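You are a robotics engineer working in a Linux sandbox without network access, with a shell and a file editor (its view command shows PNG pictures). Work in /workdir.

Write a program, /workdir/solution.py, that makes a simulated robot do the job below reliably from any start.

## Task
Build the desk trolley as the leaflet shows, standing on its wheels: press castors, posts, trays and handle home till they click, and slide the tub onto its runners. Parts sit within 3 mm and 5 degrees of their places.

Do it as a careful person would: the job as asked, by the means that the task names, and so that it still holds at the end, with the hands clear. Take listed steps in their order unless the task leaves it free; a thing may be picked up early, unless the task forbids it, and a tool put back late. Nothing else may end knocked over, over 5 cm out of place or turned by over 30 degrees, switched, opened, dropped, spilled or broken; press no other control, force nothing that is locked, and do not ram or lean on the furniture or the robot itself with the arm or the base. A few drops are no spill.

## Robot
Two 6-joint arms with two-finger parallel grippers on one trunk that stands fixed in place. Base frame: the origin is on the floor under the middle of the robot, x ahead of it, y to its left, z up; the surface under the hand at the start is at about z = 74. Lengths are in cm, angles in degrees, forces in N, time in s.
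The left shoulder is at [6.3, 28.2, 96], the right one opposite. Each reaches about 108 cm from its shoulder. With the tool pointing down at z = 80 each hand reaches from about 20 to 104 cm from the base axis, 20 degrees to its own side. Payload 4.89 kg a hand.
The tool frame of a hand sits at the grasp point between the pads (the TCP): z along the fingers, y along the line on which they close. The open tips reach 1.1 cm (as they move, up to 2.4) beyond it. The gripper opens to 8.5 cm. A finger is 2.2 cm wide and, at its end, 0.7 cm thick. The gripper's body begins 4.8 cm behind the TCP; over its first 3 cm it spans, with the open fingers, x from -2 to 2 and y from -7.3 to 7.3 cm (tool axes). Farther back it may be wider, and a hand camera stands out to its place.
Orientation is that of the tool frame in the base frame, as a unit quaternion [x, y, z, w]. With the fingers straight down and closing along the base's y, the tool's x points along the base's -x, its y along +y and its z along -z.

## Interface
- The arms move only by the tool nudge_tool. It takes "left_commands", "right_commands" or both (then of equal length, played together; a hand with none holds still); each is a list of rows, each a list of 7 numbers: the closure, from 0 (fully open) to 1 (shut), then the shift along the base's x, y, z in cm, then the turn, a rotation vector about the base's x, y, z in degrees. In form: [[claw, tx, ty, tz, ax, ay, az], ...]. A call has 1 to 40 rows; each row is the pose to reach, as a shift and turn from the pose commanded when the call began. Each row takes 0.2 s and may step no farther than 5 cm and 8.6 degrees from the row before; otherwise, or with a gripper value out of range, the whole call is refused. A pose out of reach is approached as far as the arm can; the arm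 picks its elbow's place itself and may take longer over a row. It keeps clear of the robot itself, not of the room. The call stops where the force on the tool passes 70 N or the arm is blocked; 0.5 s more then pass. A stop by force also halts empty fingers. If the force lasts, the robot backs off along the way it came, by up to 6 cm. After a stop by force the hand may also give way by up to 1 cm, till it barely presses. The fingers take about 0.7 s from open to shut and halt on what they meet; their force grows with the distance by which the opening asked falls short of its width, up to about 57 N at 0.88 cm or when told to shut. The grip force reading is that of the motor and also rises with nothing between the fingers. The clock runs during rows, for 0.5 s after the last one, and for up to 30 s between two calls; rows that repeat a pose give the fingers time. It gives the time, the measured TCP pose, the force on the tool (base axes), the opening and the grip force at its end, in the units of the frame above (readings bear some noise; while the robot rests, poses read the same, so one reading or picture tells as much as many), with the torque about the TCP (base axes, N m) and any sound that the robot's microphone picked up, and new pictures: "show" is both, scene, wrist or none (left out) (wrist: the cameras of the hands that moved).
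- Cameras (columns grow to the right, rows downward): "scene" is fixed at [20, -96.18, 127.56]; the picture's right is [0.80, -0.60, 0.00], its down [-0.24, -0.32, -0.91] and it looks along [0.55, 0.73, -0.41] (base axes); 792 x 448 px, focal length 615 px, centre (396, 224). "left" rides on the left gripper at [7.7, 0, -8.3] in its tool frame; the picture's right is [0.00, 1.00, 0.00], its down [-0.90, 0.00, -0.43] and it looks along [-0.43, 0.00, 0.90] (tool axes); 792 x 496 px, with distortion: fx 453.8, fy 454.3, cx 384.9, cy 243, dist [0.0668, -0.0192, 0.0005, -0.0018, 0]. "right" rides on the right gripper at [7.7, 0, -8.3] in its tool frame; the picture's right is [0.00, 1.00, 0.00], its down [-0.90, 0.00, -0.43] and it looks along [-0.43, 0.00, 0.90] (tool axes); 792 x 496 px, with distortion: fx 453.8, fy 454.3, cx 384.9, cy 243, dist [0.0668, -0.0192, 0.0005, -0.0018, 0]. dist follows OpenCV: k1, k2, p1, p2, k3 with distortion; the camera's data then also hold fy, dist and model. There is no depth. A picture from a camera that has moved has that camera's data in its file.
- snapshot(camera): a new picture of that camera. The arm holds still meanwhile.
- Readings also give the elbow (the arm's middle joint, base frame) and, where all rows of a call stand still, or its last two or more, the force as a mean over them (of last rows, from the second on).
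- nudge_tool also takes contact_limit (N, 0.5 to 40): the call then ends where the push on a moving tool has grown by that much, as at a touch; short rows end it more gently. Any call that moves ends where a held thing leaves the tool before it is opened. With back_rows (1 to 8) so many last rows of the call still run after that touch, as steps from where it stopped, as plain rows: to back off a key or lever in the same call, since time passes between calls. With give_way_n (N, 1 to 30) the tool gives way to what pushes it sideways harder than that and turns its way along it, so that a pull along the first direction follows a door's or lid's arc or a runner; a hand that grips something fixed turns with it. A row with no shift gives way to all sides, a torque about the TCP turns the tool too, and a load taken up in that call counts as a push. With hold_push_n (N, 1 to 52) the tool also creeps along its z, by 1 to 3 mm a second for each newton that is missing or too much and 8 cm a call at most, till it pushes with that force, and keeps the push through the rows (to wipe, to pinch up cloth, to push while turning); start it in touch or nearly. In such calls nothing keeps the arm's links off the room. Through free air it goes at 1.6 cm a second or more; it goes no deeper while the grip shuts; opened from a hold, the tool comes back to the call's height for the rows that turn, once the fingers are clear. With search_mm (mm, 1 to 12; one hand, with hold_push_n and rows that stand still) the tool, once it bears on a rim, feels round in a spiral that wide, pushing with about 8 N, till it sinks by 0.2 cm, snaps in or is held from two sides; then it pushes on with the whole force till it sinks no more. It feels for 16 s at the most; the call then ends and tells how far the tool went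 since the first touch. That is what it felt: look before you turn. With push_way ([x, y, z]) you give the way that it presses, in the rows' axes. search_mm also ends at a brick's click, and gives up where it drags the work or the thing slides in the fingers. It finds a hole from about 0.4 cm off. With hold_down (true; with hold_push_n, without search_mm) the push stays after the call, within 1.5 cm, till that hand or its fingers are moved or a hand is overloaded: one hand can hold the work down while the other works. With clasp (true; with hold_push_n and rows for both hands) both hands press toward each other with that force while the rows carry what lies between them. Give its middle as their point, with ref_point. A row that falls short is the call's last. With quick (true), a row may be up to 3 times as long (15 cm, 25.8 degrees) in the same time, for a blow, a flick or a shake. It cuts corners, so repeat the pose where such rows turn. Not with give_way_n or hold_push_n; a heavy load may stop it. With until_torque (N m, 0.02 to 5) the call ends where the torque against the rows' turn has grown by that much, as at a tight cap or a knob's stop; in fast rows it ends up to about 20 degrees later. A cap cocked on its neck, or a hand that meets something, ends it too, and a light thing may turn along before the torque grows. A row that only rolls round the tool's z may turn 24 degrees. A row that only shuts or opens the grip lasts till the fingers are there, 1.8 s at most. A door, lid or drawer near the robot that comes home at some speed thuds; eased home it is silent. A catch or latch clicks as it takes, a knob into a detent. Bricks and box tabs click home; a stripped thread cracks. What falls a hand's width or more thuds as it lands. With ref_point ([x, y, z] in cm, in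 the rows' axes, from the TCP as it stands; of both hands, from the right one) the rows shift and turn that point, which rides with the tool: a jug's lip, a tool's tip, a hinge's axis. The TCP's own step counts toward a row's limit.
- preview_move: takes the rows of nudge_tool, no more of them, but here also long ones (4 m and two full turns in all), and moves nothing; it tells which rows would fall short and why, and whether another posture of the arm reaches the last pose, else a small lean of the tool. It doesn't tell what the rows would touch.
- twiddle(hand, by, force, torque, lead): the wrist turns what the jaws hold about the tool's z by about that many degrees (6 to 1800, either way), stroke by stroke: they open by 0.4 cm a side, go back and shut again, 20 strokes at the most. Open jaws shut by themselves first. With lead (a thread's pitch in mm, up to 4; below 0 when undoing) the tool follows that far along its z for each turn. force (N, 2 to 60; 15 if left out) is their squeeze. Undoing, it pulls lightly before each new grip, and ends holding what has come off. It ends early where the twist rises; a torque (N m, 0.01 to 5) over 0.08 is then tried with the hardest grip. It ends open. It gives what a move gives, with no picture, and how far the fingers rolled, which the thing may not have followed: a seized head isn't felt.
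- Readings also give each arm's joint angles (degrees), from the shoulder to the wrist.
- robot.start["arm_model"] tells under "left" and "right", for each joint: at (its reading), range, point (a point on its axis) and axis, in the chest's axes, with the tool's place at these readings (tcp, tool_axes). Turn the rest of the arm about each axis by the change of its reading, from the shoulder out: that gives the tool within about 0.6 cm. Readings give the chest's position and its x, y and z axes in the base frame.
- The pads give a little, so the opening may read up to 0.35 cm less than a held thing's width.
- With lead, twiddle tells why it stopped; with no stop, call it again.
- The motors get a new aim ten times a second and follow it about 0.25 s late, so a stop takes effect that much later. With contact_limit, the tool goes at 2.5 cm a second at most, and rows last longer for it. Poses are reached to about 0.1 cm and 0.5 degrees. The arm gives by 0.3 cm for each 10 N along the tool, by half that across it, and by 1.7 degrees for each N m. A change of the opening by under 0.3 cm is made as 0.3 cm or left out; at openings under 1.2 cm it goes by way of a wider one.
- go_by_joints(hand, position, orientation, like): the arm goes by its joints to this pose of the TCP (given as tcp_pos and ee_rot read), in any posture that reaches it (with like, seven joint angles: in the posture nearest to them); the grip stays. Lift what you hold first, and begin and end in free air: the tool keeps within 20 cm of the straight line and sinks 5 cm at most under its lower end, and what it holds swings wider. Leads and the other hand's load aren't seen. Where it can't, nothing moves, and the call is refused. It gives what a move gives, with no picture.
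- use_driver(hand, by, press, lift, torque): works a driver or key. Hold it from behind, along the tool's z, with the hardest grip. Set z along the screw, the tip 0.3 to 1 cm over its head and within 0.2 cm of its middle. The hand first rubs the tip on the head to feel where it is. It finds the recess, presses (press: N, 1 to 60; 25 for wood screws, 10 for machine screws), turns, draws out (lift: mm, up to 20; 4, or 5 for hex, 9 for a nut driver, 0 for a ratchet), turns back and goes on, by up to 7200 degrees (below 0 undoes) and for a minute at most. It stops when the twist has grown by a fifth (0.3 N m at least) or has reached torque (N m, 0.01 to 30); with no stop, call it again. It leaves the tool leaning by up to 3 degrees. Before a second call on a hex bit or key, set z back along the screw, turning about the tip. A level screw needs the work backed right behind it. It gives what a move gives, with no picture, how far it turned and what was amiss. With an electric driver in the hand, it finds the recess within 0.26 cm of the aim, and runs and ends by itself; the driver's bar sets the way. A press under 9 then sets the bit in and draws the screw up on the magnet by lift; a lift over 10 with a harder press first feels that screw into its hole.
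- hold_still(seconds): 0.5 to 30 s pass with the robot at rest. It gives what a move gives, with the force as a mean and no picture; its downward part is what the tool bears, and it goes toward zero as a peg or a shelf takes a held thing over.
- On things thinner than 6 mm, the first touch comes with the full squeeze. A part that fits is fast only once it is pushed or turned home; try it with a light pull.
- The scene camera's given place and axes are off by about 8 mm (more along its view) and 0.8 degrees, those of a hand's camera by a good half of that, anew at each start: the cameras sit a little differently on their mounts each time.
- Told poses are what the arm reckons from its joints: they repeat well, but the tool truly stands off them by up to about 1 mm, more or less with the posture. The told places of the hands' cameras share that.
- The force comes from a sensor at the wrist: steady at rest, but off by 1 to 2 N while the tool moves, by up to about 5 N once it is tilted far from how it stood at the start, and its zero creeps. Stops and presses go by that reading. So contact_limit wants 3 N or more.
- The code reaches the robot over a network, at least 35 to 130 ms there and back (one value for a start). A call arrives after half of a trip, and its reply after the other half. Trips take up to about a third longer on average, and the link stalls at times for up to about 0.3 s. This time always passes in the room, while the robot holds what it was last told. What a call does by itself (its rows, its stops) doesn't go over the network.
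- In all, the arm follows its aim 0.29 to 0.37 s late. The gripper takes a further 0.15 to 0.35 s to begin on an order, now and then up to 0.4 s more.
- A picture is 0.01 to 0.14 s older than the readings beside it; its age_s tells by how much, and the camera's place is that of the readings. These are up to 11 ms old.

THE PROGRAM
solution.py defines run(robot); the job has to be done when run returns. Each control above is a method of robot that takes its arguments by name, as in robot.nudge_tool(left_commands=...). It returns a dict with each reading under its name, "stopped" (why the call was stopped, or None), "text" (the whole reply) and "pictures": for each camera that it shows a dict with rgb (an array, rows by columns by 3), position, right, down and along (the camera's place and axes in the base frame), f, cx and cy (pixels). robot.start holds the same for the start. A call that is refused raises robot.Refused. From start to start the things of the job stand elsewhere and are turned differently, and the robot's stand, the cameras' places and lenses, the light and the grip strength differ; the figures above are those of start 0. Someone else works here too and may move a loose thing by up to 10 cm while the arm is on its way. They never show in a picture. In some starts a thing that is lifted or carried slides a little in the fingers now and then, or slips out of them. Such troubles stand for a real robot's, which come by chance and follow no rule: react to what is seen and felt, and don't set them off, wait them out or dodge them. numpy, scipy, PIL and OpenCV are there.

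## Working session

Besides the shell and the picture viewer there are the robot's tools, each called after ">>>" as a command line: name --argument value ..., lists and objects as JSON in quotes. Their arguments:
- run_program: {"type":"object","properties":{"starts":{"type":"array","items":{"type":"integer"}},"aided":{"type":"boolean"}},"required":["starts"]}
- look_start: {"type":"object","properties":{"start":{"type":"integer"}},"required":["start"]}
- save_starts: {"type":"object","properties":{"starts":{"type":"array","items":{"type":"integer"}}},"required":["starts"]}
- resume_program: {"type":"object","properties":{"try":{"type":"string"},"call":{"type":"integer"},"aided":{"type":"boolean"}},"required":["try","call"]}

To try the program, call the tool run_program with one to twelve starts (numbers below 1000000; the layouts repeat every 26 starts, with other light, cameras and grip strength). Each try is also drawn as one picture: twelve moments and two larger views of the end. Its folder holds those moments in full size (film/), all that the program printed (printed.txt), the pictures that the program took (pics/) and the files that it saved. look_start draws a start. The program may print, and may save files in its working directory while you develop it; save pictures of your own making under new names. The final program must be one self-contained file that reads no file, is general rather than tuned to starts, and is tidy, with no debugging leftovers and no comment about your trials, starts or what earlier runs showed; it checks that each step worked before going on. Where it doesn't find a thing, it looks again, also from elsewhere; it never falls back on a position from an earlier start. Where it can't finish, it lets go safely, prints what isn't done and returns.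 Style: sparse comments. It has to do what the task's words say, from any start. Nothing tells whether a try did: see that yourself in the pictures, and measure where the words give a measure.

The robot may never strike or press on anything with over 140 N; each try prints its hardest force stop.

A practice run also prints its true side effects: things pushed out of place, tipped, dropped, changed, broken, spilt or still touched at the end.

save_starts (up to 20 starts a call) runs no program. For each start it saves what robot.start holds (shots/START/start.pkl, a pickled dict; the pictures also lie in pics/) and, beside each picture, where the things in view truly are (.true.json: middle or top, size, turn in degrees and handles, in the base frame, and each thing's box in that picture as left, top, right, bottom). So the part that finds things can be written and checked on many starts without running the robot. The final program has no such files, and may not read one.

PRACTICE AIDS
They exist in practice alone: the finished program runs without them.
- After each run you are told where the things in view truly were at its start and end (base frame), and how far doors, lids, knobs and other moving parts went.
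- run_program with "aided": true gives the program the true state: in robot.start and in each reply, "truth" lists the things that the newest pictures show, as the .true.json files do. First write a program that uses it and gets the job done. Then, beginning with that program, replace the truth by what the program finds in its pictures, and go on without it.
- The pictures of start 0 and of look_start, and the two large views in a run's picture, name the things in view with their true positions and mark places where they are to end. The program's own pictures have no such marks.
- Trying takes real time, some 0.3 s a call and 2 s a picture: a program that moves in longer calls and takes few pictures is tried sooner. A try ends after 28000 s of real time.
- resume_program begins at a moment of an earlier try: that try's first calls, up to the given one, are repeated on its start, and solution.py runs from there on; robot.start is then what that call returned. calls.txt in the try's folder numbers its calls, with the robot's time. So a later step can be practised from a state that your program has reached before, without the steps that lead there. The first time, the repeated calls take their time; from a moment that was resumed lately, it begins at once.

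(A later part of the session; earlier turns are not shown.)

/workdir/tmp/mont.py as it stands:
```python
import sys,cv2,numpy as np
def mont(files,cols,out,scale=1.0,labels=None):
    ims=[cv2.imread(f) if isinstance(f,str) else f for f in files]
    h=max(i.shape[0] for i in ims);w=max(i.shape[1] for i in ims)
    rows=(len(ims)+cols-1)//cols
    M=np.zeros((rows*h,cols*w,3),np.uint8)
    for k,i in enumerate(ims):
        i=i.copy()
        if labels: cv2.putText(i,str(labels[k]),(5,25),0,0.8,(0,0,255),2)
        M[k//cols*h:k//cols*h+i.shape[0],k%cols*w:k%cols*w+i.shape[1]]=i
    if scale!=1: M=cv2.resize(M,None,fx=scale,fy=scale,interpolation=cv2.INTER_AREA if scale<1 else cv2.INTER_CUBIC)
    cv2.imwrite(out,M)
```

View /workdir/tmp/a.png

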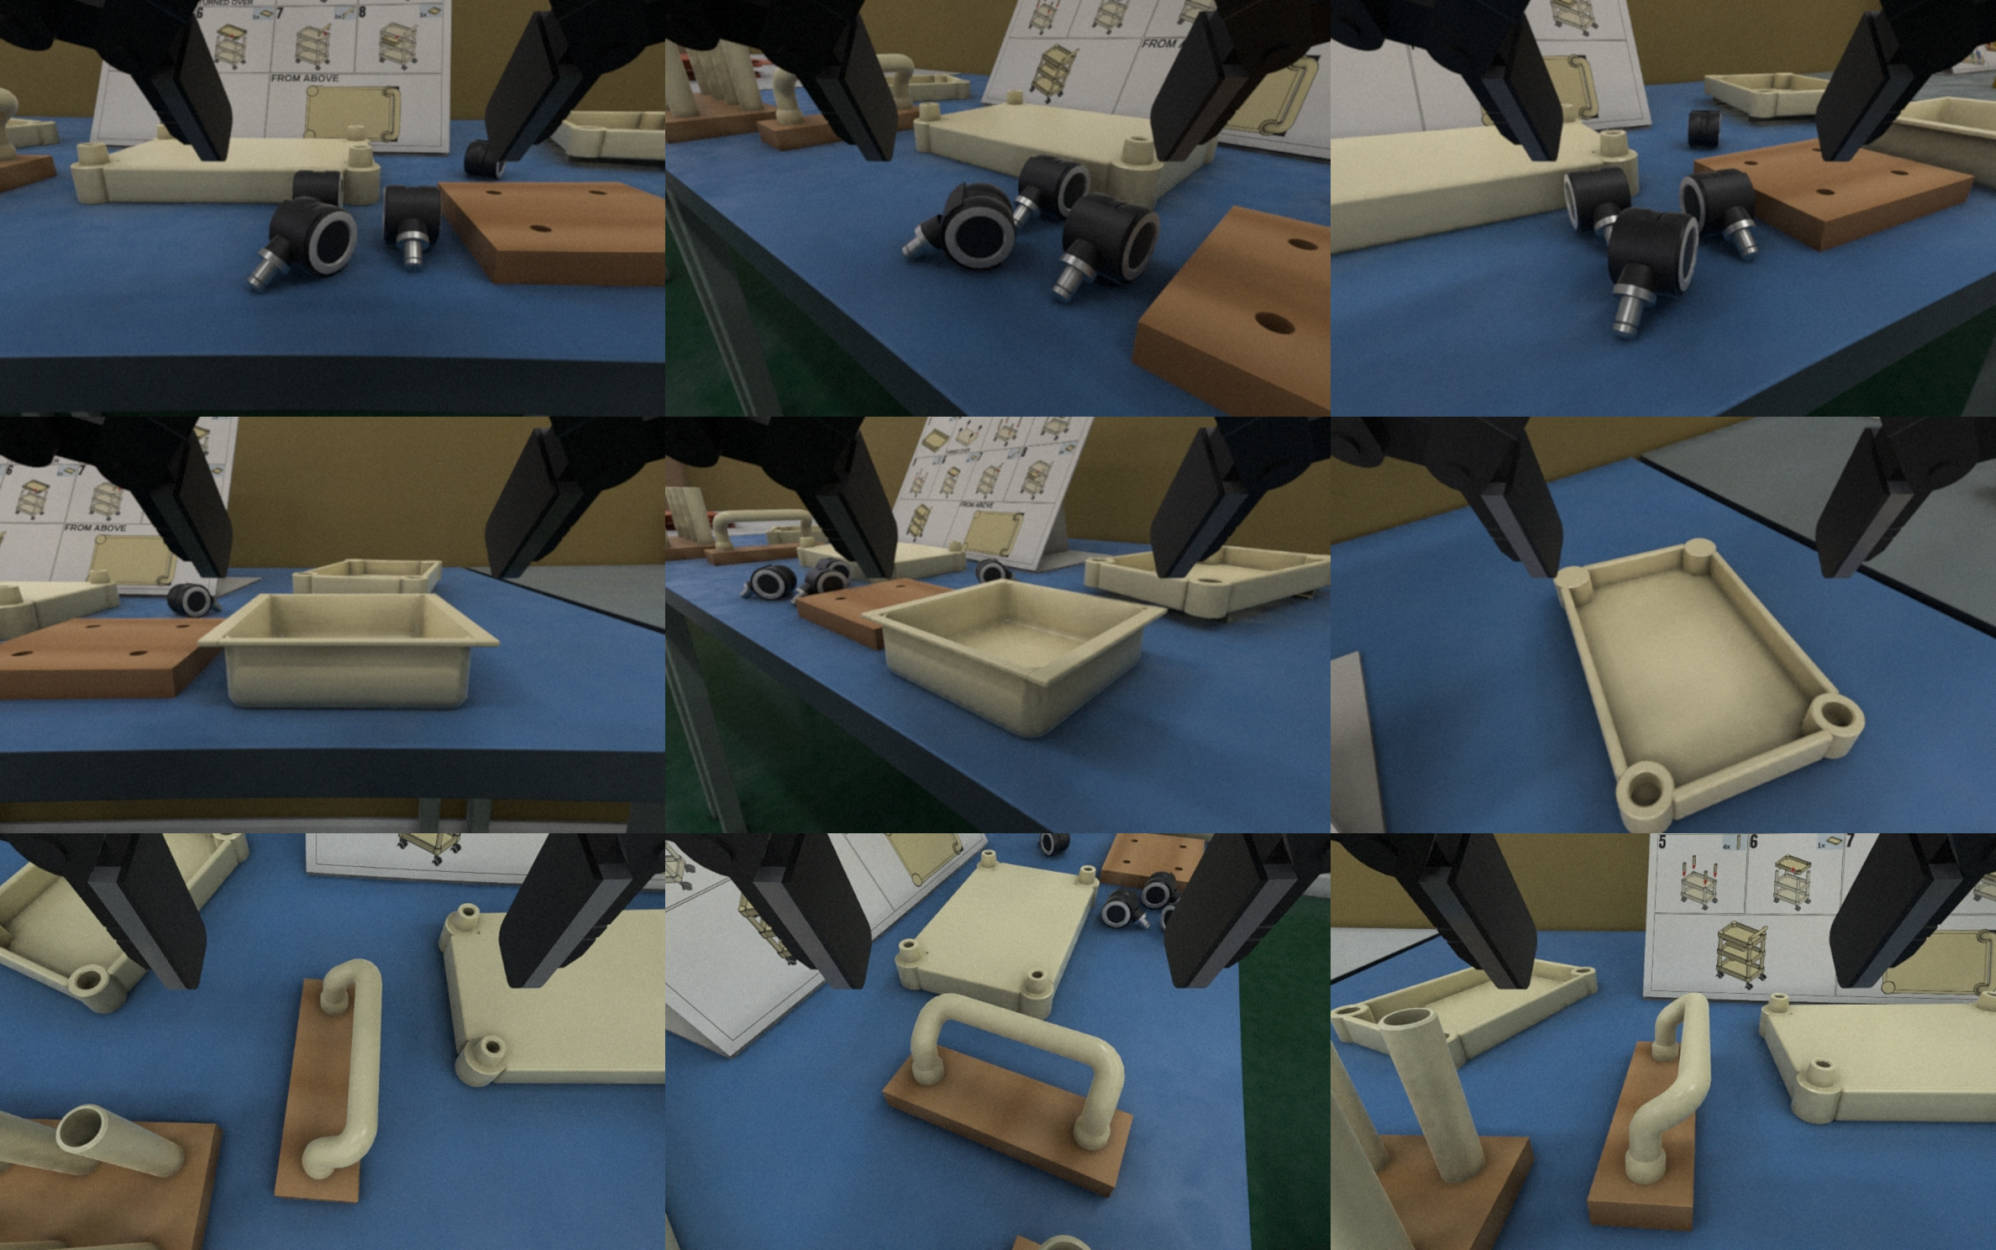

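```bash
cd /workdir; python3 -c "
import sys,glob,pickle; sys.path.insert(0,'dev')
from xlib import *
for h in ('left','right'):
  A=[];B=[]
  for f in sorted(glob.glob('runs/005_start0/*.pkl')):
    d=pickle.load(open(f,'rb'))
    if d['cam']!=h: continue
    L=d['last'];p=d['pic']
    R=Rot.from_quat(L[h+'_ee_rot']).as_matrix()
    Rc=np.c_[p['right'],p['down'],p['along']]
    A.append(R.T@(p['position']-L[h+'_tcp_pos'])); B.append(R.T@Rc)
  print(h,np.mean(A,0),np.std(A,0)); print(np.mean(B,0).round(4),np.std(B,0).max())
A=[]
for s in range(32):
    d=pickle.load(open(f'shots/{s}/start.pkl','rb'))
    for h in ('left','right'):
      p=d['pictures'][h];R=Rot.from_quat(d[h+'_ee_rot']).as_matrix()
      A.append(R.T@(p['position']-d[h+'_tcp_pos']))
print(np.mean(A,0),np.std(A,0))
d=pickle.load(open('runs/005_start0/side0.pkl','rb')); print(d['truth']if len(str(d['truth']))<1500 else str(d['truth'])[:1500])
"

```

```text
left [ 7.66284864e+00 -7.94943826e-03 -8.22268230e+00] [0.03055497 0.03355136 0.01959494]
[[-3.000e-04 -9.032e-01 -4.293e-01]
 [ 1.000e+00 -1.000e-04 -4.000e-04]
 [ 3.000e-04 -4.293e-01  9.031e-01]] 0.001700854248675057
right [ 7.71148496  0.01906556 -8.34463703] [0.03080404 0.02860542 0.02047487]
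[[-6.000e-04 -9.033e-01 -4.291e-01]
 [ 1.000e+00 -5.000e-04 -3.000e-04]
 [ 1.000e-04 -4.291e-01  9.033e-01]] 0.001497678767516402
[ 7.68317280e+00  4.61341071e-03 -8.29130238e+00] [0.03795233 0.02948987 0.0490645 ]
[{'name': 'desk trolley base', 'centre': [81.5, -11.5, 75.3], 'size': [21.2, 14.2, 2.6], 'yaw': -90.0, 'tilt': 180, 'foot_top_z': [74.0, 76.6]}, {'name': 'small hanging tub', 'centre': [68.2, -46.8, 75.8], 'size': [13.2, 12.4, 3.6], 'yaw': -91.0, 'tilt': 0, 'foot_top_z': [74.0, 77.6]}, {'name': 'small castor', 'centre': [65.5, -22.8, 74.7], 'size': [1.5, 1.5, 1.5], 'yaw': -5.0, 'tilt': 52, 'foot_top_z': [73.6, 75.7]}, {'name': 'small castor', 'centre': [68.9, -17.8, 74.7], 'size': [1.5, 1.5, 1.5], 'yaw': -5.0, 'tilt': 52, 'foot_top_z': [73.6, 75.7]}, {'name': 'small castor', 'centre': [84.4, -33.4, 74.7], 'size': [1.5, 1.5, 1.5], 'yaw': 143.0, 'tilt': 52, 'foot_top_z': [73.6, 75.7]}, {'name': 'small castor', 'centre': [63.6, -16.3, 74.7], 'size': [1.5, 1.5, 1.5], 'yaw': -46.0, 'tilt': 52, 'foot_top_z': [73.6, 75.7]}, {'name': 'short post', 'centre': [64.3, 33.3, 79.5], 'size': [2.0, 2.0, 9.7], 'yaw': -92.0, 'tilt': 0, 'foot_top_z': [74.6, 84.3]}, {'name': 'short post', 'centre': [64.1, 28.3, 79.5], 'size': [2.0, 2.0, 9.7], 'yaw': -92.0, 'tilt': 0, 'foot_top_z': [74.6, 84.3]}, {'name': 'short post', 'centre': [63.9, 23.3, 79.5], 'size': [2.0, 2.0, 9.7], 'yaw': -92.0, 'tilt': 0, 'foot_top_z': [74.6, 84.3]}, {'name': 'short post', 'centre': [63.7, 18.3, 79.5], 'size': [2.0, 2.0, 9.7], 'yaw': -92.0, 'tilt': 0, 'foot_top_z': [74.6, 84.3]}, {'name': 'desk trolley shelf', 'centre': [92.6, 27.0, 75.3], 'size': [21.2, 14.2, 2.6], 'yaw': -26.0, 'tilt': 0, 'foot_top_z': [74.0, 76.6]}, {
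```

```bash
cd /workdir; cat > tmp/chroma.py <<'E'
import cv2,numpy as np,sys
sys.path.insert(0,'tmp')
from mont import *
ims=[];lab=[]
for s in (0,1,2,3,4,7,9,11,15,17,21,25):
  for h in ('left','right'):
    im=cv2.GaussianBlur(cv2.imread(f'shots/{s}/pics/000_{h}.png').astype(np.float32),(0,0),1.2)+4
    b,g,r=[np.log(im[...,i]) for i in range(3)]
    u=r-b; v=g-(r+b)/2
    H=np.zeros((200,300,3),np.float32);N=np.zeros((200,300),np.float32)
    iu=np.clip((u+1.5)*100,0,299).astype(int).ravel(); iv=np.clip((0.7-v)*200,0,199).astype(int).ravel()
    np.add.at(H,(iv,iu),im.reshape(-1,3)); np.add.at(N,(iv,iu),1)
    o=np.where(N[...,None]>25,H/np.maximum(N,1)[...,None],255).astype(np.uint8)
    o[140,::4]=0;o[::4,150]=0;o[0]=0;o[:,0]=0
    ims.append(o);lab.append(f'{s}{h[0]}')
mont(ims,6,'tmp/a.png',1,lab)
E
python3 tmp/chroma.py
```

```text
(no output)
```

View /workdir/tmp/a.png

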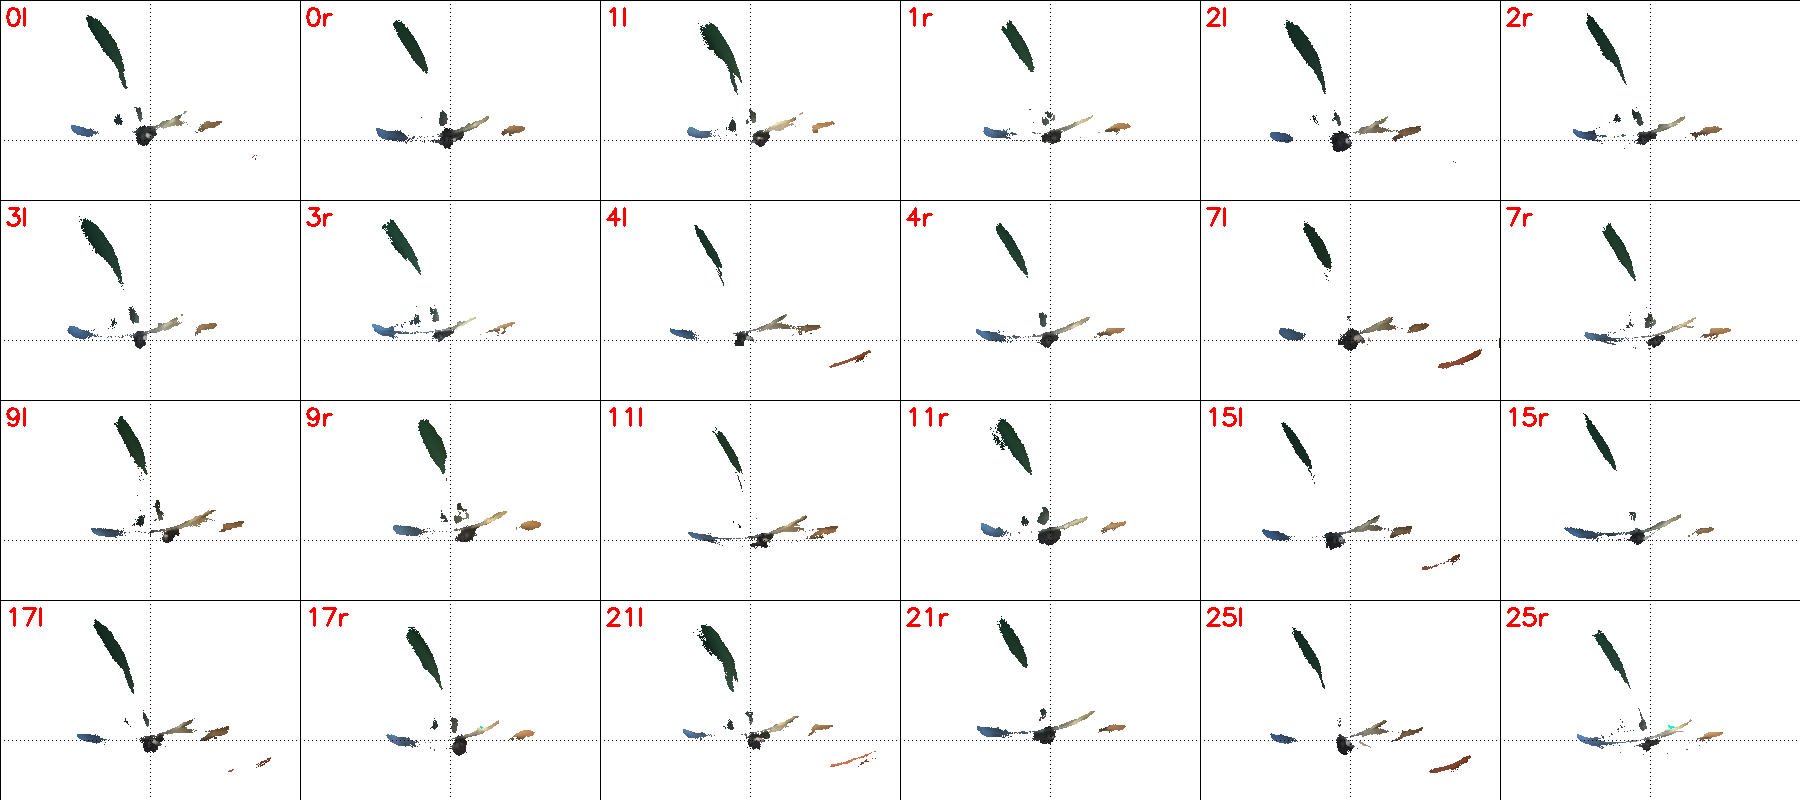

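```bash
cd /workdir; mkdir -p src; cat > src/a_geom.py <<'E'
"""Builds the desk trolley: castors, posts, shelf, posts, top, handle, tub."""
import itertools

import cv2
import numpy as np
from scipy.spatial.transform import Rotation

HANDS = ("left", "right")
X, Y, Z = np.eye(3)
DOWN = np.diag([-1.0, 1.0, -1.0])
MIRROR = np.diag([1.0, -1.0, 1.0])
TABLE = 74.0


class Trouble(Exception):
    """A step could not be done."""


# ---------------------------------------------------------------- geometry

def unit(v):
    v = np.asarray(v, float)
    return v / np.maximum(np.linalg.norm(v, axis=-1, keepdims=True), 1e-12)


def turn(axis, degrees):
    return cv2.Rodrigues(unit(axis) * np.radians(degrees))[0]


def turn_vector(R):
    return np.degrees(Rotation.from_matrix(R).as_rotvec())


def angle(a, b):
    return np.degrees(np.arccos(np.clip(unit(a) @ unit(b), -1, 1)))


def heading(v):
    return np.degrees(np.arctan2(v[1], v[0]))


def wrap(degrees, period=360):
    return (degrees + period / 2) % period - period / 2


def pose(R=None, p=(0, 0, 0)):
    T = np.eye(4)
    T[:3, 3] = p
    if R is not None:
        T[:3, :3] = R
    return T


def flat(x, y, z, yaw):
    return pose(turn(Z, yaw), (x, y, z))


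def inv(T):
    return pose(T[:3, :3].T, -T[:3, :3].T @ T[:3, 3])


def apply(T, P):
    return np.asarray(P, float) @ T[:3, :3].T + T[:3, 3]


def shifted(T, d):
    return pose(T[:3, :3], T[:3, 3] + d)


def swung(T, R, about):
    return pose(R @ T[:3, :3], R @ (T[:3, 3] - about) + about)


def frame(z, y):
    """Axes with the given z, and y as near as can be to the given one."""
    z = unit(z)
    x = unit(np.cross(y, z))
    return np.column_stack([x, np.cross(z, x), z])


def across(axis):
    return frame(axis, X if abs(unit(axis)[0]) < 0.8 else Y)


def align(a, b):
    """The least turn that takes direction a to b."""
    axis = np.cross(unit(a), unit(b))
    return turn(axis if np.linalg.norm(axis) > 1e-9 else across(a)[:, 0], angle(a, b))


def apart(A, B):
    cos = (np.trace(A[:3, :3].T @ B[:3, :3]) - 1) / 2
    return np.linalg.norm(A[:3, 3] - B[:3, 3]), np.degrees(np.arccos(np.clip(cos, -1, 1)))

E
cat > src/b_shape.py <<'E'

# ---------------------------------------------------------------- shapes

class Shape:
    """A union of boxes and rods, with the edges that a camera sees of it."""

    def __init__(self):
        self.boxes, self.rods, self.lines, self.rings, self.tubes = [], [], [], [], []

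    def box(self, lo, hi, edges=1.0):
        lo, hi = np.minimum(lo, hi).astype(float), np.maximum(lo, hi).astype(float)
        self.boxes.append(((lo + hi) / 2, (hi - lo) / 2))
        corners = np.array(list(itertools.product(*zip(lo, hi))))
        if edges:
            for i, j in itertools.combinations(range(8), 2):
                if i ^ j in (1, 2, 4):
                    self.line(corners[i], corners[j], edges)
        return self

    def rod(self, a, b, r, edges=1.0, caps=(1.0, 1.0), r_end=None):
        a, b = np.array(a, float), np.array(b, float)
        r_end = r if r_end is None else r_end
        self.rods.append((a, b, min(r, r_end)))
        if edges:
            self.tubes.append((a, b, r, r_end, edges))
        for centre, radius, weight in ((a, r, caps[0]), (b, r_end, caps[1])):
            if weight:
                self.ring(centre, b - a, radius, weight)
        return self

    def line(self, a, b, weight=1.0):
        self.lines.append((np.array(a, float), np.array(b, float), weight))
        return self

    def ring(self, centre, axis, r, weight=1.0):
        self.rings.append((np.array(centre, float), across(axis), r, weight))
        return self

    def edges(self, eye, step):
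        """Points, tangents and weights of the edges that are in sight from eye."""
        found = []
        lines = list(self.lines)
        for a, b, ra, rb, weight in self.tubes:
            axis = unit(b - a)
            off = eye - a - axis * ((eye - a) @ axis)
            cos = (ra + (rb - ra) * ((eye - a) @ axis) / np.linalg.norm(b - a)) / (np.linalg.norm(off) + 1e-9)
            if abs(cos) < 0.95:
                for side in (-1, 1):
                    n = unit(off) * cos + side * np.cross(axis, unit(off)) * np.sqrt(1 - cos * cos)
                    lines.append((a + ra * n, b + rb * n, weight))
        for a, b, weight in lines:
            n = max(1, int(np.linalg.norm(b - a) / step))
            t = (np.arange(n)[:, None] + 0.5) / n
            found.append((a + (b - a) * t, np.tile(unit(b - a), (n, 1)), np.full(n, weight)))
        for centre, R, r, weight in self.rings:
            t = np.linspace(0, 2 * np.pi, max(14, int(2 * np.pi * r / step)), endpoint=False)[:, None]
            found.append((centre + r * (np.cos(t) * R[:, 0] + np.sin(t) * R[:, 1]),
                          np.cos(t) * R[:, 1] - np.sin(t) * R[:, 0], np.full(len(t), weight)))
        P, along, weight = (np.concatenate(k) for k in zip(*found))
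        seen = ~self.hides(eye, P + 0.04 * unit(eye - P), -0.02)
        return P[seen], along[seen], weight[seen]

    def hides(self, eye, P, grow=0.0):
        """Whether the shape lies between eye and each point."""
        D = P - eye
        D = np.where(np.abs(D) < 1e-9, 1e-9, D)
        hit = np.zeros(len(P), bool)
        for centre, half in self.boxes:
            t0, t1 = (centre - half - grow - eye) / D, (centre + half + grow - eye) / D
            enter, leave = np.minimum(t0, t1).max(1), np.maximum(t0, t1).min(1)
            hit |= (enter < leave) & (enter < 1) & (leave > 0)
        for a, b, r in self.rods:
            length, axis, o = np.linalg.norm(b - a), unit(b - a), eye - a
            da = D @ axis + 1e-12
            Dr, orad = D - da[:, None] * axis, o - (o @ axis) * axis
            A, B = (Dr * Dr).sum(1) + 1e-12, Dr @ orad
            disc = B * B - A * (orad @ orad - (r + grow) ** 2)
            root = np.sqrt(np.maximum(disc, 0))
            t0, t1 = (-grow - o @ axis) / da, (length + grow - o @ axis) / da
            enter = np.maximum((-B - root) / A, np.minimum(t0, t1))
            leave = np.minimum((-B + root) / A, np.maximum(t0, t1))
            hit |= (disc > 0) & (enter < leave) & (enter < 1) & (leave > 0)
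        return hit

    def distance(self, P):
        """Signed distance of each point from the shape."""
        best = np.full(len(P), np.inf)
        parts = [np.abs(P - centre) - half for centre, half in self.boxes]
        for a, b, r in self.rods:
            length, axis = np.linalg.norm(b - a), unit(b - a)
            h = (P - a) @ axis
            radial = np.linalg.norm(P - a - h[:, None] * axis, axis=1)
            parts.append(np.column_stack([radial - r, np.abs(h - length / 2) - length / 2]))
        for q in parts:
            best = np.minimum(best, np.linalg.norm(np.maximum(q, 0), axis=1) + np.minimum(q.max(1), 0))
        return best

E
cat > tmp/dv.py <<'E'
import sys,pickle,glob,json,os
sys.path.insert(0,'/workdir/tmp')
from mont import mont
def load_src(names,g):
    for n in names:
        f=glob.glob(f'/workdir/src/{n}_*.py')[0]
        exec(compile(open(f).read(),f,'exec'),g)
E
cat > tmp/v0.py <<'E'
from dv import *
load_src('ab',globals())
class View:
    def __init__(s,pic,cal=None):
        s.pic=pic; s.rgb=pic['rgb']
        U,_,Vt=np.linalg.svd(np.c_[pic['right'],pic['down'],pic['along']])
        s.told=pose(U@Vt,pic['position']); s.cal=cal if cal is not None else [np.eye(4)]
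        s.K=np.array([[pic['f'],0,pic['cx']],[0,pic.get('fy',pic['f']),pic['cy']],[0,0,1]]); s.dist=np.array(pic.get('dist',np.zeros(5)),float)
        s.im=cv2.GaussianBlur(s.rgb.astype(np.float32),(0,0),0.7)
    @property
    def T(s): return s.told@s.cal[0]
    def project(s,P):
        Q=apply(inv(s.T),P); z=np.maximum(Q[:,2],1e-3); x,y=Q[:,0]/z,Q[:,1]/z; r2=np.minimum(x*x+y*y,1.6)
        k1,k2,p1,p2,k3=s.dist; g=1+k1*r2+k2*r2*r2
        xd=x*g+2*p1*x*y+p2*(r2+2*x*x); yd=y*g+p1*(r2+2*y*y)+2*p2*x*y
        return np.c_[xd*s.K[0,0]+s.K[0,2],yd*s.K[1,1]+s.K[1,2]]
    def rays(s,uv):
        n=cv2.undistortPoints(np.array(uv,float).reshape(-1,1,2),s.K,s.dist).reshape(-1,2)
        return np.c_[n,np.ones(len(n))]@s.T[:3,:3].T
    def onplane(s,uv,z):
        d=s.rays(uv); C=s.T[:3,3]; return C+d*((z-C[2])/d[:,2])[:,None]
def overlay(v,items,k=1,step=0.15,crop=None):
    im=cv2.resize(v.rgb[...,::-1].copy(),None,fx=k,fy=k,interpolation=cv2.INTER_CUBIC)
    for sh,T in items:
        P,_,_=sh.edges(apply(inv(T),v.T[:3,3]),step)
        for u in v.project(apply(T,P)):
            x,y=int(round((u[0]+.5)*k-.5)),int(round((u[1]+.5)*k-.5))
            if 0<=x<im.shape[1] and 0<=y<im.shape[0]: im[y:y+1+(k>2),x:x+1+(k>2)]=(0,0,255)
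    return im
E
cat > tmp/cal0.py <<'E'
from v0 import *
from scipy.optimize import least_squares
# generic SIFT bundle adjustment as reference
def run(h):
    cal=[np.eye(4)]
    fs=sorted(f for f in glob.glob('../runs/005_start0/*.pkl')+glob.glob('../runs/004_start0/leaf*.pkl'))
    V=[]
    for f in fs:
        d=pickle.load(open(f,'rb'))
        if d.get('cam','right')==h: V.append(View(d['pic'],cal))
    # dark round holes
    obs=[]
    if h=='right':
        pts=[(81.5+sx*5.5,-11.5+sy*9,77.7) for sx in(-1,1) for sy in (-1,1)]
    ims=[]
    for v in V[:12]:
        ims.append(v.rgb[...,::-1])
    mont(ims,4,f'{h}.png',0.6)
run('right')
E
cd tmp; python3 cal0.py
```

```text
(no output)
```

View /workdir/tmp/right.png

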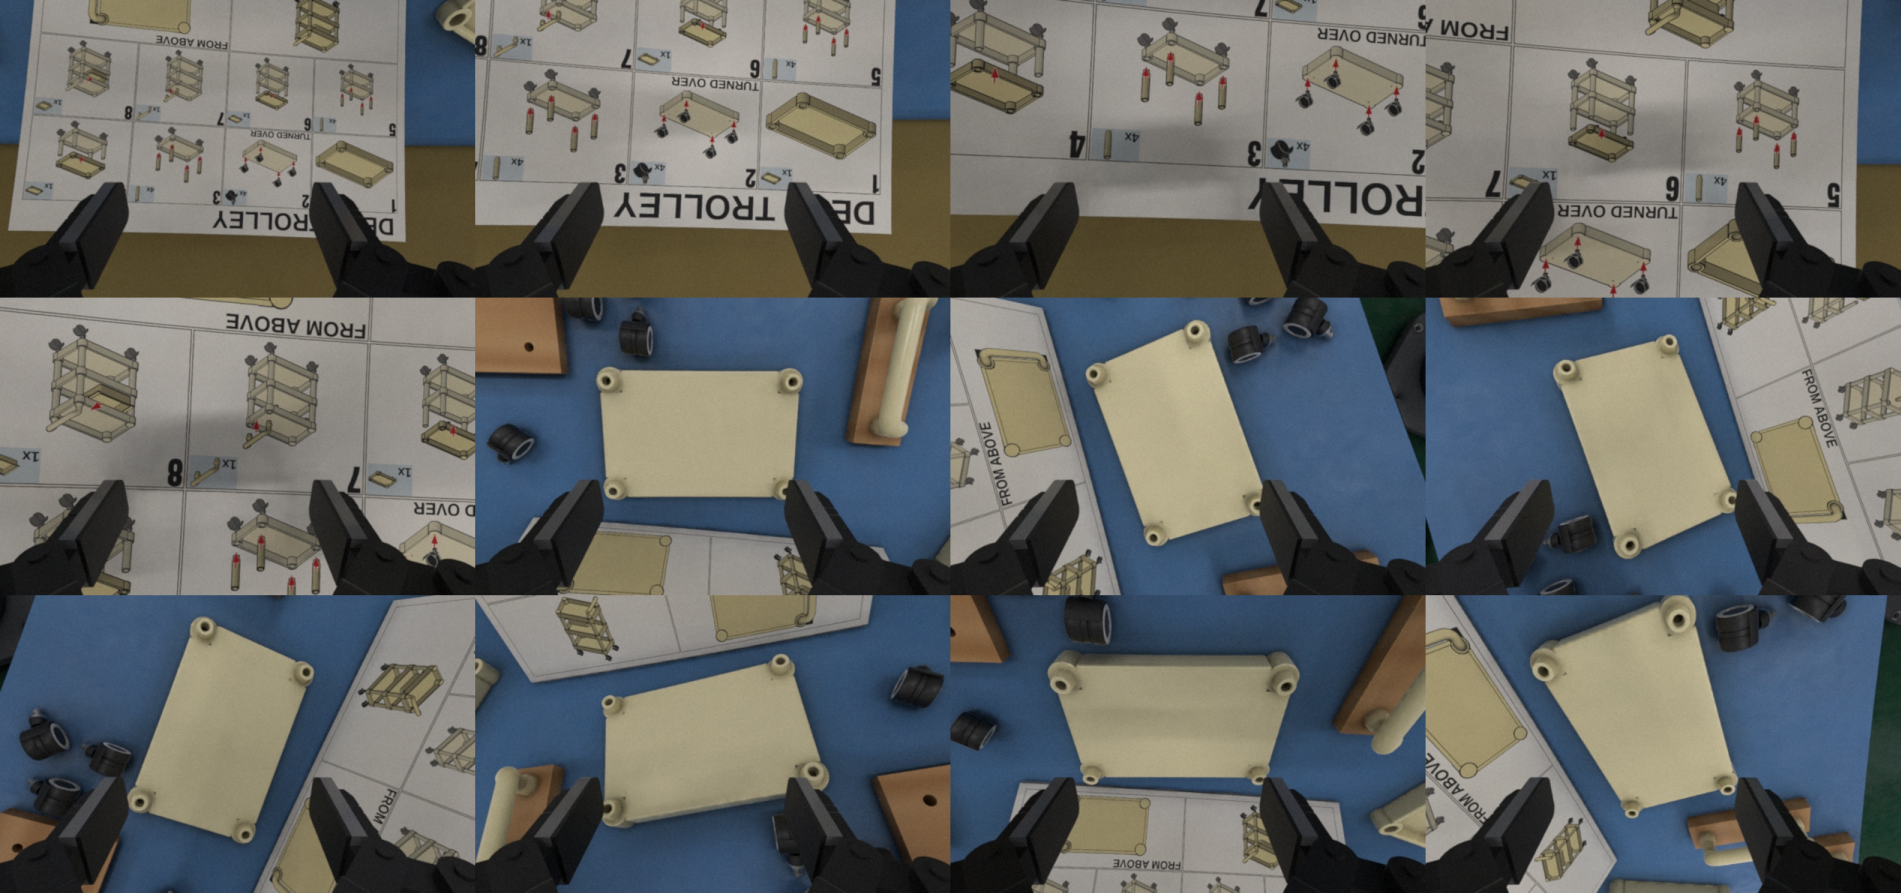

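```bash
cd /workdir; cat > src/d_vision.py <<'E'

# ---------------------------------------------------------------- pictures

OTHER, BLUE, CREAM, WOOD, BLACK, GREY = range(6)


class Camera:
    """What is known of one hand camera: its error on the mount, and its colour cast."""

    def __init__(self):
        self.error = np.eye(4)
        self.cast = None


def told_pose(picture):
    U, _, Vt = np.linalg.svd(np.column_stack([picture[k] for k in ("right", "down", "along")]))
    return pose(U @ Vt, picture["position"])


class View:
    """One picture, with what hides parts of it as (shape, pose) pairs."""

    def __init__(self, picture, camera, tool=None, screens=()):
        self.camera, self.tool, self.screens = camera, tool, list(screens)
        self.told = told_pose(picture)
        self.f = np.array([picture["f"], picture.get("fy", picture["f"])])
        self.centre = np.array([picture["cx"], picture["cy"]])
        self.dist = np.array(picture.get("dist", np.zeros(5)), float)
        rgb = np.asarray(picture["rgb"], np.float32)
        self.size = np.array(rgb.shape[1::-1])
        self.image = cv2.GaussianBlur(rgb, (0, 0), 0.7)
        self.label = self._classify(cv2.GaussianBlur(rgb, (0, 0), 1.0))
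        self._masks = {}

    def _classify(self, rgb):
        r, g, b = np.moveaxis(np.log(rgb + 4), 2, 0)
        warm, green, light = r - b, g - (r + b) / 2, rgb.mean(2)
        table = (warm < -0.35) & (np.abs(green) < 0.18) & (light > 35)
        if table.mean() > 0.08:
            self.camera.cast = np.median(warm[table]) + 0.63, np.median(green[table]) - 0.04
        cast = self.camera.cast or (0.0, 0.0)
        warm, green = warm - cast[0], green - cast[1]
        level = np.median(light[table]) if table.mean() > 0.08 else np.percentile(light, 60)
        label = np.full(light.shape, OTHER, np.uint8)
        plain = np.abs(green - 0.05) < 0.2
        label[plain & (np.abs(warm) < 0.33)] = GREY
        label[plain & (warm < -0.3)] = BLUE
        label[(warm > 0.1) & (warm < 0.62) & (green > 0.19 * warm) & (green < 0.3)] = CREAM
        label[(warm > 0.42) & (green <= 0.19 * warm) & (green > -0.1)] = WOOD
        label[(light < 0.62 * level) & (np.abs(warm + 0.02) < 0.26) & (np.abs(green) < 0.11)] = BLACK
        return label

    @property
    def T(self):
        return self.told @ self.camera.error

    @property
    def eye(self):
        return self.T[:3, 3]

    def mask(self, colours):
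        if colours not in self._masks:
            self._masks[colours] = cv2.GaussianBlur(np.isin(self.label, colours).astype(np.float32), (0, 0), 1.2)
        return self._masks[colours]

    def project(self, P):
        Q = apply(inv(self.T), P)
        x, y = np.moveaxis(Q[..., :2] / np.maximum(Q[..., 2:], 1e-3), -1, 0)
        r2 = np.minimum(x * x + y * y, 1.6)
        k1, k2, p1, p2, k3 = self.dist
        gain = 1 + r2 * (k1 + r2 * (k2 + r2 * k3))
        return np.stack([x * gain + 2 * p1 * x * y * (r2 < 1.6) + p2 * (r2 + 2 * x * x) * (r2 < 1.6),
                         y * gain + p1 * (r2 + 2 * y * y) * (r2 < 1.6) + 2 * p2 * x * y * (r2 < 1.6)],
                        -1) * self.f + self.centre

    def rays(self, uv):
        K = np.array([[self.f[0], 0, self.centre[0]], [0, self.f[1], self.centre[1]], [0, 0, 1]])
        xy = cv2.undistortPoints(np.array(uv, float).reshape(-1, 1, 2), K, self.dist).reshape(-1, 2)
        return np.column_stack([xy, np.ones(len(xy))]) @ self.T[:3, :3].T

    def on_plane(self, uv, z):
        d = self.rays(uv)
        return self.eye + d * ((z - self.eye[2]) / d[:, 2:])

    def within(self, uv, margin=3):
        return ((uv > margin) & (uv < self.size - 1 - margin)).all(-1)

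    def sees(self, P, others=()):
        seen = self.within(self.project(P))
        for shape, T in self.screens + list(others):
            back = inv(T)
            seen[seen] = ~shape.hides(apply(back, self.eye), apply(back, P[seen]))
        return seen


def sample(image, uv):
    shape = uv.shape[:-1]
    uv = uv.reshape(-1, 2).astype(np.float32)
    uv = np.concatenate([uv, np.zeros((-len(uv) % 1000 or 1000 * (len(uv) == 0), 2), np.float32)])
    out = cv2.remap(image, uv.reshape(-1, 1000, 2), None, cv2.INTER_LINEAR, borderMode=cv2.BORDER_REPLICATE)
    return out.reshape(len(uv), -1)[:int(np.prod(shape))].reshape(shape + image.shape[2:])


def match_edges(view, shape, T, reach, colours=None, others=()):
    """Pairs the shape's edges with the picture's. With colours, only its outline against that mask."""
    eye = apply(inv(T), view.eye)
    P, along, weight = shape.edges(eye, max(0.12, np.linalg.norm(eye) / 90))
    seen = view.sees(apply(T, P), others)
    P, along, weight = P[seen], along[seen], weight[seen]
    side = unit(np.cross(along, P - eye))
    if colours:
        near = [shape.hides(eye, eye + 3 * (P + 0.12 * k * side - eye)) for k in (-1, 1)]
        side = side * np.where(near[0], 1, -1)[:, None]
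        P, along, side, weight = (k[near[0] != near[1]] for k in (P, along, side, np.ones(len(P))))
    W = apply(T, P)
    uv = view.project(W)
    tangent = unit(view.project(apply(T, P + 0.01 * along)) - uv)
    normal = tangent[:, ::-1] * (1, -1)
    normal *= np.where(((view.project(apply(T, P + 0.01 * side)) - uv) * normal).sum(1) < 0, -1, 1)[:, None]
    s = np.arange(-reach - 1.5, reach + 1.75, 0.5)
    spots = uv[:, None] + s[:, None] * normal[:, None]
    image = view.mask(colours) if colours else view.image
    profile = sum(sample(image, spots + k * tangent[:, None]) for k in (-1.3, 0, 1.3)) / 3
    slope = profile[:, :-4] - profile[:, 4:]
    if colours:
        slope = slope / 0.2
    else:
        slope = np.linalg.norm(slope, axis=2) / (4 + 0.03 * profile[:, 2:-2].mean(2))
    s = s[3:-3]
    before, peak, after = slope[:, :-2], slope[:, 1:-1], slope[:, 2:]
    score = np.where((peak >= before) & (peak > after) & (peak > 1), np.sqrt(np.clip(peak, 0, 8)), 0)
    best = (score * np.exp(-0.7 * (s / reach) ** 2)).argmax(1)
    pick = np.arange(len(P)), best
    found = score[pick] > 0
    offset = s[best] + 0.25 * (after - before)[pick] / np.maximum((2 * peak - before - after)[pick], 1e-6)
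    strength = np.where(found, np.clip(peak[pick] / 3, 0, 1), 0)
    return P, normal, (uv * normal).sum(1) + np.where(found, offset, 0), weight, strength


class Fit:
    """A shape whose pose is sought. spread holds its leeway: shifts (cm), then turns (degrees), in axes."""

    def __init__(self, shape, T, spread, colours=(CREAM,), axes=None, pivot=(0, 0, 0)):
        self.shape, self.T, self.colours, self.pivot = shape, T.copy(), colours, np.array(pivot, float)
        axes = np.eye(3) if axes is None else axes
        scale = np.concatenate([spread[:3], np.radians(spread[3:])])
        self.basis = np.kron(np.eye(2), axes) * scale
        self.gone = np.zeros(6)
        self.score, self.count, self.error = 0.0, 0, np.full(6, np.inf)

    def step(self, x):
        move = self.basis @ x
        self.T = shifted(swung(self.T, cv2.Rodrigues(move[3:])[0], apply(self.T, self.pivot)), move[:3])
        self.gone += x


COARSE = ((16, True), (10, True), (6, True), (4, False), (3, False), (2, False), (2, False))
NEAR = COARSE[1:]
FINE = COARSE[3:]


def adjust(views, fits, plan=COARSE, cameras=(), others=()):
    """Moves the fits, and the given cameras on their mounts, till the edges agree with the views."""
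    bodies = list(fits) + list(cameras)
    n = 6 * len(bodies)
    for reach, outline in plan:
        pairs = []
        for view in views:
            for k, fit in enumerate(fits):
                if view in getattr(fit, "views", views):
                    rest = list(others) + [(f.shape, f.T) for f in fits if f is not fit and view in getattr(f, "views", views)]
                    pairs.append((view, k) + match_edges(view, fit.shape, fit.T, reach,
                                                         fit.colours if outline else None, rest))
        for sweep in range(3):
            H = np.eye(n)
            g = -np.concatenate([b.gone for b in bodies])
            tally = np.zeros((len(fits), 2))
            for view, k, P, normal, target, weight, strength in pairs:
                fit, R = fits[k], view.T[:3, :3]
                W = apply(fit.T, P)
                miss = target - (view.project(W) * normal).sum(1)
                Q = (W - view.eye) @ R
                dQ = normal * view.f / Q[:, 2:]
                dQ = np.column_stack([dQ, -(dQ * Q[:, :2]).sum(1) / Q[:, 2]])
                dW = dQ @ R.T
                J = np.zeros((len(P), n))
                J[:, 6 * k:6 * k + 6] = np.hstack([dW, np.cross(W - apply(fit.T, fit.pivot), dW)]) @ fit.basis
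                for j, mount in enumerate(cameras, len(fits)):
                    if mount.camera is view.camera:
                        J[:, 6 * j:6 * j + 6] = -np.hstack([dQ, np.cross(Q, dQ)]) @ mount.basis
                width = max(0.7, reach * 0.4 / (1 + 0.5 * sweep))
                w = weight * strength / (1 + (miss / width) ** 2) ** 2 / (2.0 * width) ** 2
                H += J.T @ (J * w[:, None])
                g += J.T @ (w * miss)
                tally[k] += (weight * (strength > 0) * np.exp(-(miss / 1.5) ** 2)).sum(), weight.sum()
            x = np.linalg.solve(H, g)
            for j, body in enumerate(bodies):
                body.step(x[6 * j:6 * j + 6])
    spread = np.linalg.inv(H)
    for k, fit in enumerate(fits):
        fit.score, fit.count = tally[k, 0] / (tally[k, 1] + 5), tally[k, 0]
        fit.error = np.sqrt(np.diag(fit.basis @ spread[6 * k:6 * k + 6, 6 * k:6 * k + 6] @ fit.basis.T))
    return fits[0]


class Mount:
    """A camera's place on its mount, as something to adjust."""

    def __init__(self, camera):
        self.camera = camera
        self.basis = np.diag([0.6, 0.6, 1.0] + [np.radians(0.7)] * 3)
        self.gone = np.zeros(6)

    def step(self, x):
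        move = self.basis @ x
        self.camera.error = self.camera.error @ pose(cv2.Rodrigues(move[3:])[0], move[:3])
        self.gone += x

E
cat >> tmp/dv.py <<'E'
import numpy as np, cv2
np.set_printoptions(precision=3,suppress=True,linewidth=160)
def overlay(v,items,k=1,step=0.15,around=None,size=120,flip=False,color=(0,0,255)):
    im=cv2.resize(np.clip(v.image[...,::-1]*1.15,0,255).astype(np.uint8),None,fx=k,fy=k,interpolation=cv2.INTER_CUBIC)
    for sh,T in items:
        Ti=np.linalg.inv(T)
        P,_,_=sh.edges(Ti[:3,:3]@v.eye+Ti[:3,3],step)
        for u in v.project(P@T[:3,:3].T+T[:3,3]):
            x,y=int(round((u[0]+.5)*k-.5)),int(round((u[1]+.5)*k-.5))
            if 0<=x<im.shape[1] and 0<=y<im.shape[0]: im[y:y+1+(k>2),x:x+1+(k>2)]=color
    if around is not None:
        c=v.project(np.array([around],float))[0]*k
        im=cv2.getRectSubPix(im,(int(size*k),int(size*k)),(round(c[0])-.5,round(c[1])-.5))
    return im[::-1,::-1].copy() if flip else im
PAL=np.array([(0,128,0),(255,120,0),(150,255,255),(0,80,200),(0,0,0),(200,200,200)],np.uint8)
def fit_dims(G,make,p0,views,Ts,its=6,reach=2,fixed=(),others=()):
    """fit shape parameters by finite differences of edge positions"""
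    p=dict(p0); keys=[k for k in p if k not in fixed]
    for it in range(its):
        JJ=[];rr=[];ww=[]
        sh=make(**p)
        alt=[make(**{**p,k:p[k]+0.01}) for k in keys]
        from scipy.spatial import cKDTree
        for v in views:
          for T in Ts:
            P,n,t,w,s=G['match_edges'](v,sh,T,reach,None,others)
            if len(P)==0: continue
            uv=v.project(G['apply'](T,P)); miss=t-(uv*n).sum(1)
            eye=G['apply'](G['inv'](T),v.eye); J=[]
            for a in alt:
                P2,al,_=a.edges(eye,0.03)
                d,i=cKDTree(P2).query(P)
                Q=P2[i]+al[i]*((P-P2[i])*al[i]).sum(1)[:,None]
                j=((v.project(G['apply'](T,Q))-uv)*n).sum(1)/0.01
                J.append(np.where(d<0.04,j,0))
            JJ.append(np.array(J).T); rr.append(miss); ww.append(w*s/(1+(miss/(reach/2.5))**2)**2)
        J,r,w=np.vstack(JJ),np.concatenate(rr),np.concatenate(ww)
        x=np.linalg.solve(J.T@(J*w[:,None])+np.eye(len(keys))*300,J.T@(w*r))
        for k,d in zip(keys,x): p[k]+=d
    return p
E
cat > tmp/cal1.py <<'E'
from dv import *
load_src('abd',globals())
def base(a=9,b=5.5,R=1.6,h=2.6,wx=10.1,wy=6.6,r=0.9,h2=3.7,rh=0.4):
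    s=Shape().box((-wx,-b+1.3,0),(wx,b-1.3,h),0).box((-a+1.3,-wy,0),(a-1.3,wy,h),0)
    for k in (-1,1):
        for z in (0,h):
            s.line((k*wx,-b+1.5,z),(k*wx,b-1.5,z)); s.line((-a+1.5,k*wy,z),(a-1.5,k*wy,z))
        for j in (-1,1):
            s.rod((k*a,j*b,0),(k*a,j*b,h),R).rod((k*a,j*b,h),(k*a,j*b,h2),r,caps=(0.3,1)).ring((k*a,j*b,h2),Z,rh,3)
    return s
def shelf(a=9,b=5.5,R=1.6,h=2.6,wx=10.1,wy=6.6,t=0.5,hw=2.4,rh=0.85):
    s=Shape()
    for k in (-1,1):
        s.box((k*wx,-b+1.3,0),(k*(wx-t),b-1.3,hw)).box((-a+1.3,k*wy,0),(a-1.3,k*(wy-t),hw))
        for j in (-1,1):
            s.rod((k*a,j*b,0),(k*a,j*b,h),R).ring((k*a,j*b,h),Z,rh,3)
    return s
cams={h:Camera() for h in HANDS}
def V(n,run='005_start0'):
    d=pickle.load(open(f'/workdir/runs/{run}/{n}.pkl','rb')); return View(d['pic'],cams[d.get('cam','right')])
if __name__=='__main__':
  out={}
  for h,mk,T0,names in (('right',base,flat(81.5,-11.5,74,-90),[f'cal_right{i}' for i in range(11)]),('left',shelf,flat(92.6,27,74,-26),[f'cal_left{i}' for i in range(12,21)])):
    vs=[V(n) for n in names]
    import inspect
    p={k:v.default for k,v in inspect.signature(mk).parameters.items()}
    f=Fit(mk(**p),T0,[1,1,.3,0.3,0.3,3]); m=Mount(cams[h])
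    adjust(vs,[f],((25,True),)+COARSE,[m])
    for it in range(4):
        p=fit_dims(globals(),mk,p,vs,[f.T],3,4 if it<2 else 2); f.shape=mk(**p)
        adjust(vs,[f],FINE,[m])
    print(h,{k:round(float(v),3) for k,v in p.items()},f.score,f.T[:3,3],turn_vector(f.T[:3,:3]),'cam',cams[h].error[:3,3],turn_vector(cams[h].error[:3,:3]))
    for v in vs:
        g=adjust([v],[Fit(f.shape,f.T,[1,1,1,1e-3,1e-3,3])],FINE); print('  ',g.T[:3,3]-f.T[:3,3],round(g.score,2))
    out[h]=cams[h].error
    mont([overlay(v,[(f.shape,f.T)],4,0.1,apply(f.T,(-9,-5.5,2.5)),110) for v in vs[:8]],4,f'{h}.png')
  pickle.dump(out,open('cal0.pkl','wb'))
  mont(['right.png','left.png'],1,'a.png',0.8)
E
cd tmp; time python3 cal1.py
```

```text
right {'a': 9.023, 'b': 5.584, 'R': 1.409, 'h': 2.456, 'wx': 10.143, 'wy': 6.709, 'r': 0.804, 'h2': 3.769, 'rh': 0.376} 0.7534257923195806 [ 81.389 -11.483  74.105] [ -0.063  -0.11  -89.961] cam [ 0.475  0.395 -0.424] [-0.363  0.392 -0.229]
   [-0.037  0.003 -0.01 ] 0.81
   [-0.016 -0.018  0.061] 0.79
   [-0.007  0.001  0.054] 0.85
   [ 0.015 -0.005 -0.037] 0.83
   [ 0.003  0.023 -0.04 ] 0.81
   [0.025 0.009 0.034] 0.83
   [ 0.026 -0.004 -0.016] 0.84
   [ 0.022 -0.011  0.017] 0.75
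   [ 0.013  0.023 -0.086] 0.61
   [-0.077  0.019  0.206] 0.88
   [-0.054 -0.022  0.059] 0.86
left {'a': 9.062, 'b': 5.613, 'R': 1.408, 'h': 2.336, 'wx': 10.191, 'wy': 6.748, 't': 0.641, 'hw': 2.296, 'rh': 0.79} 0.7781340070154449 [92.553 26.89  74.063] [ -0.079   0.085 -25.881] cam [0.28  0.437 1.215] [-0.476  0.118 -0.054]
   [0.01  0.019 0.018] 0.78
   [-0.002  0.014  0.029] 0.78
   [-0.002  0.024 -0.024] 0.85
   [ 0.003 -0.027  0.001] 0.84
   [ 0.    -0.007 -0.014] 0.85
   [0.002 0.008 0.006] 0.82
   [ 0.025 -0.028 -0.091] 0.77
   [-0.07  -0.048  0.179] 0.85
   [-0.008 -0.007  0.016] 0.83
real	0m34.006s
user	0m33.966s
sys	0m0.232s
```

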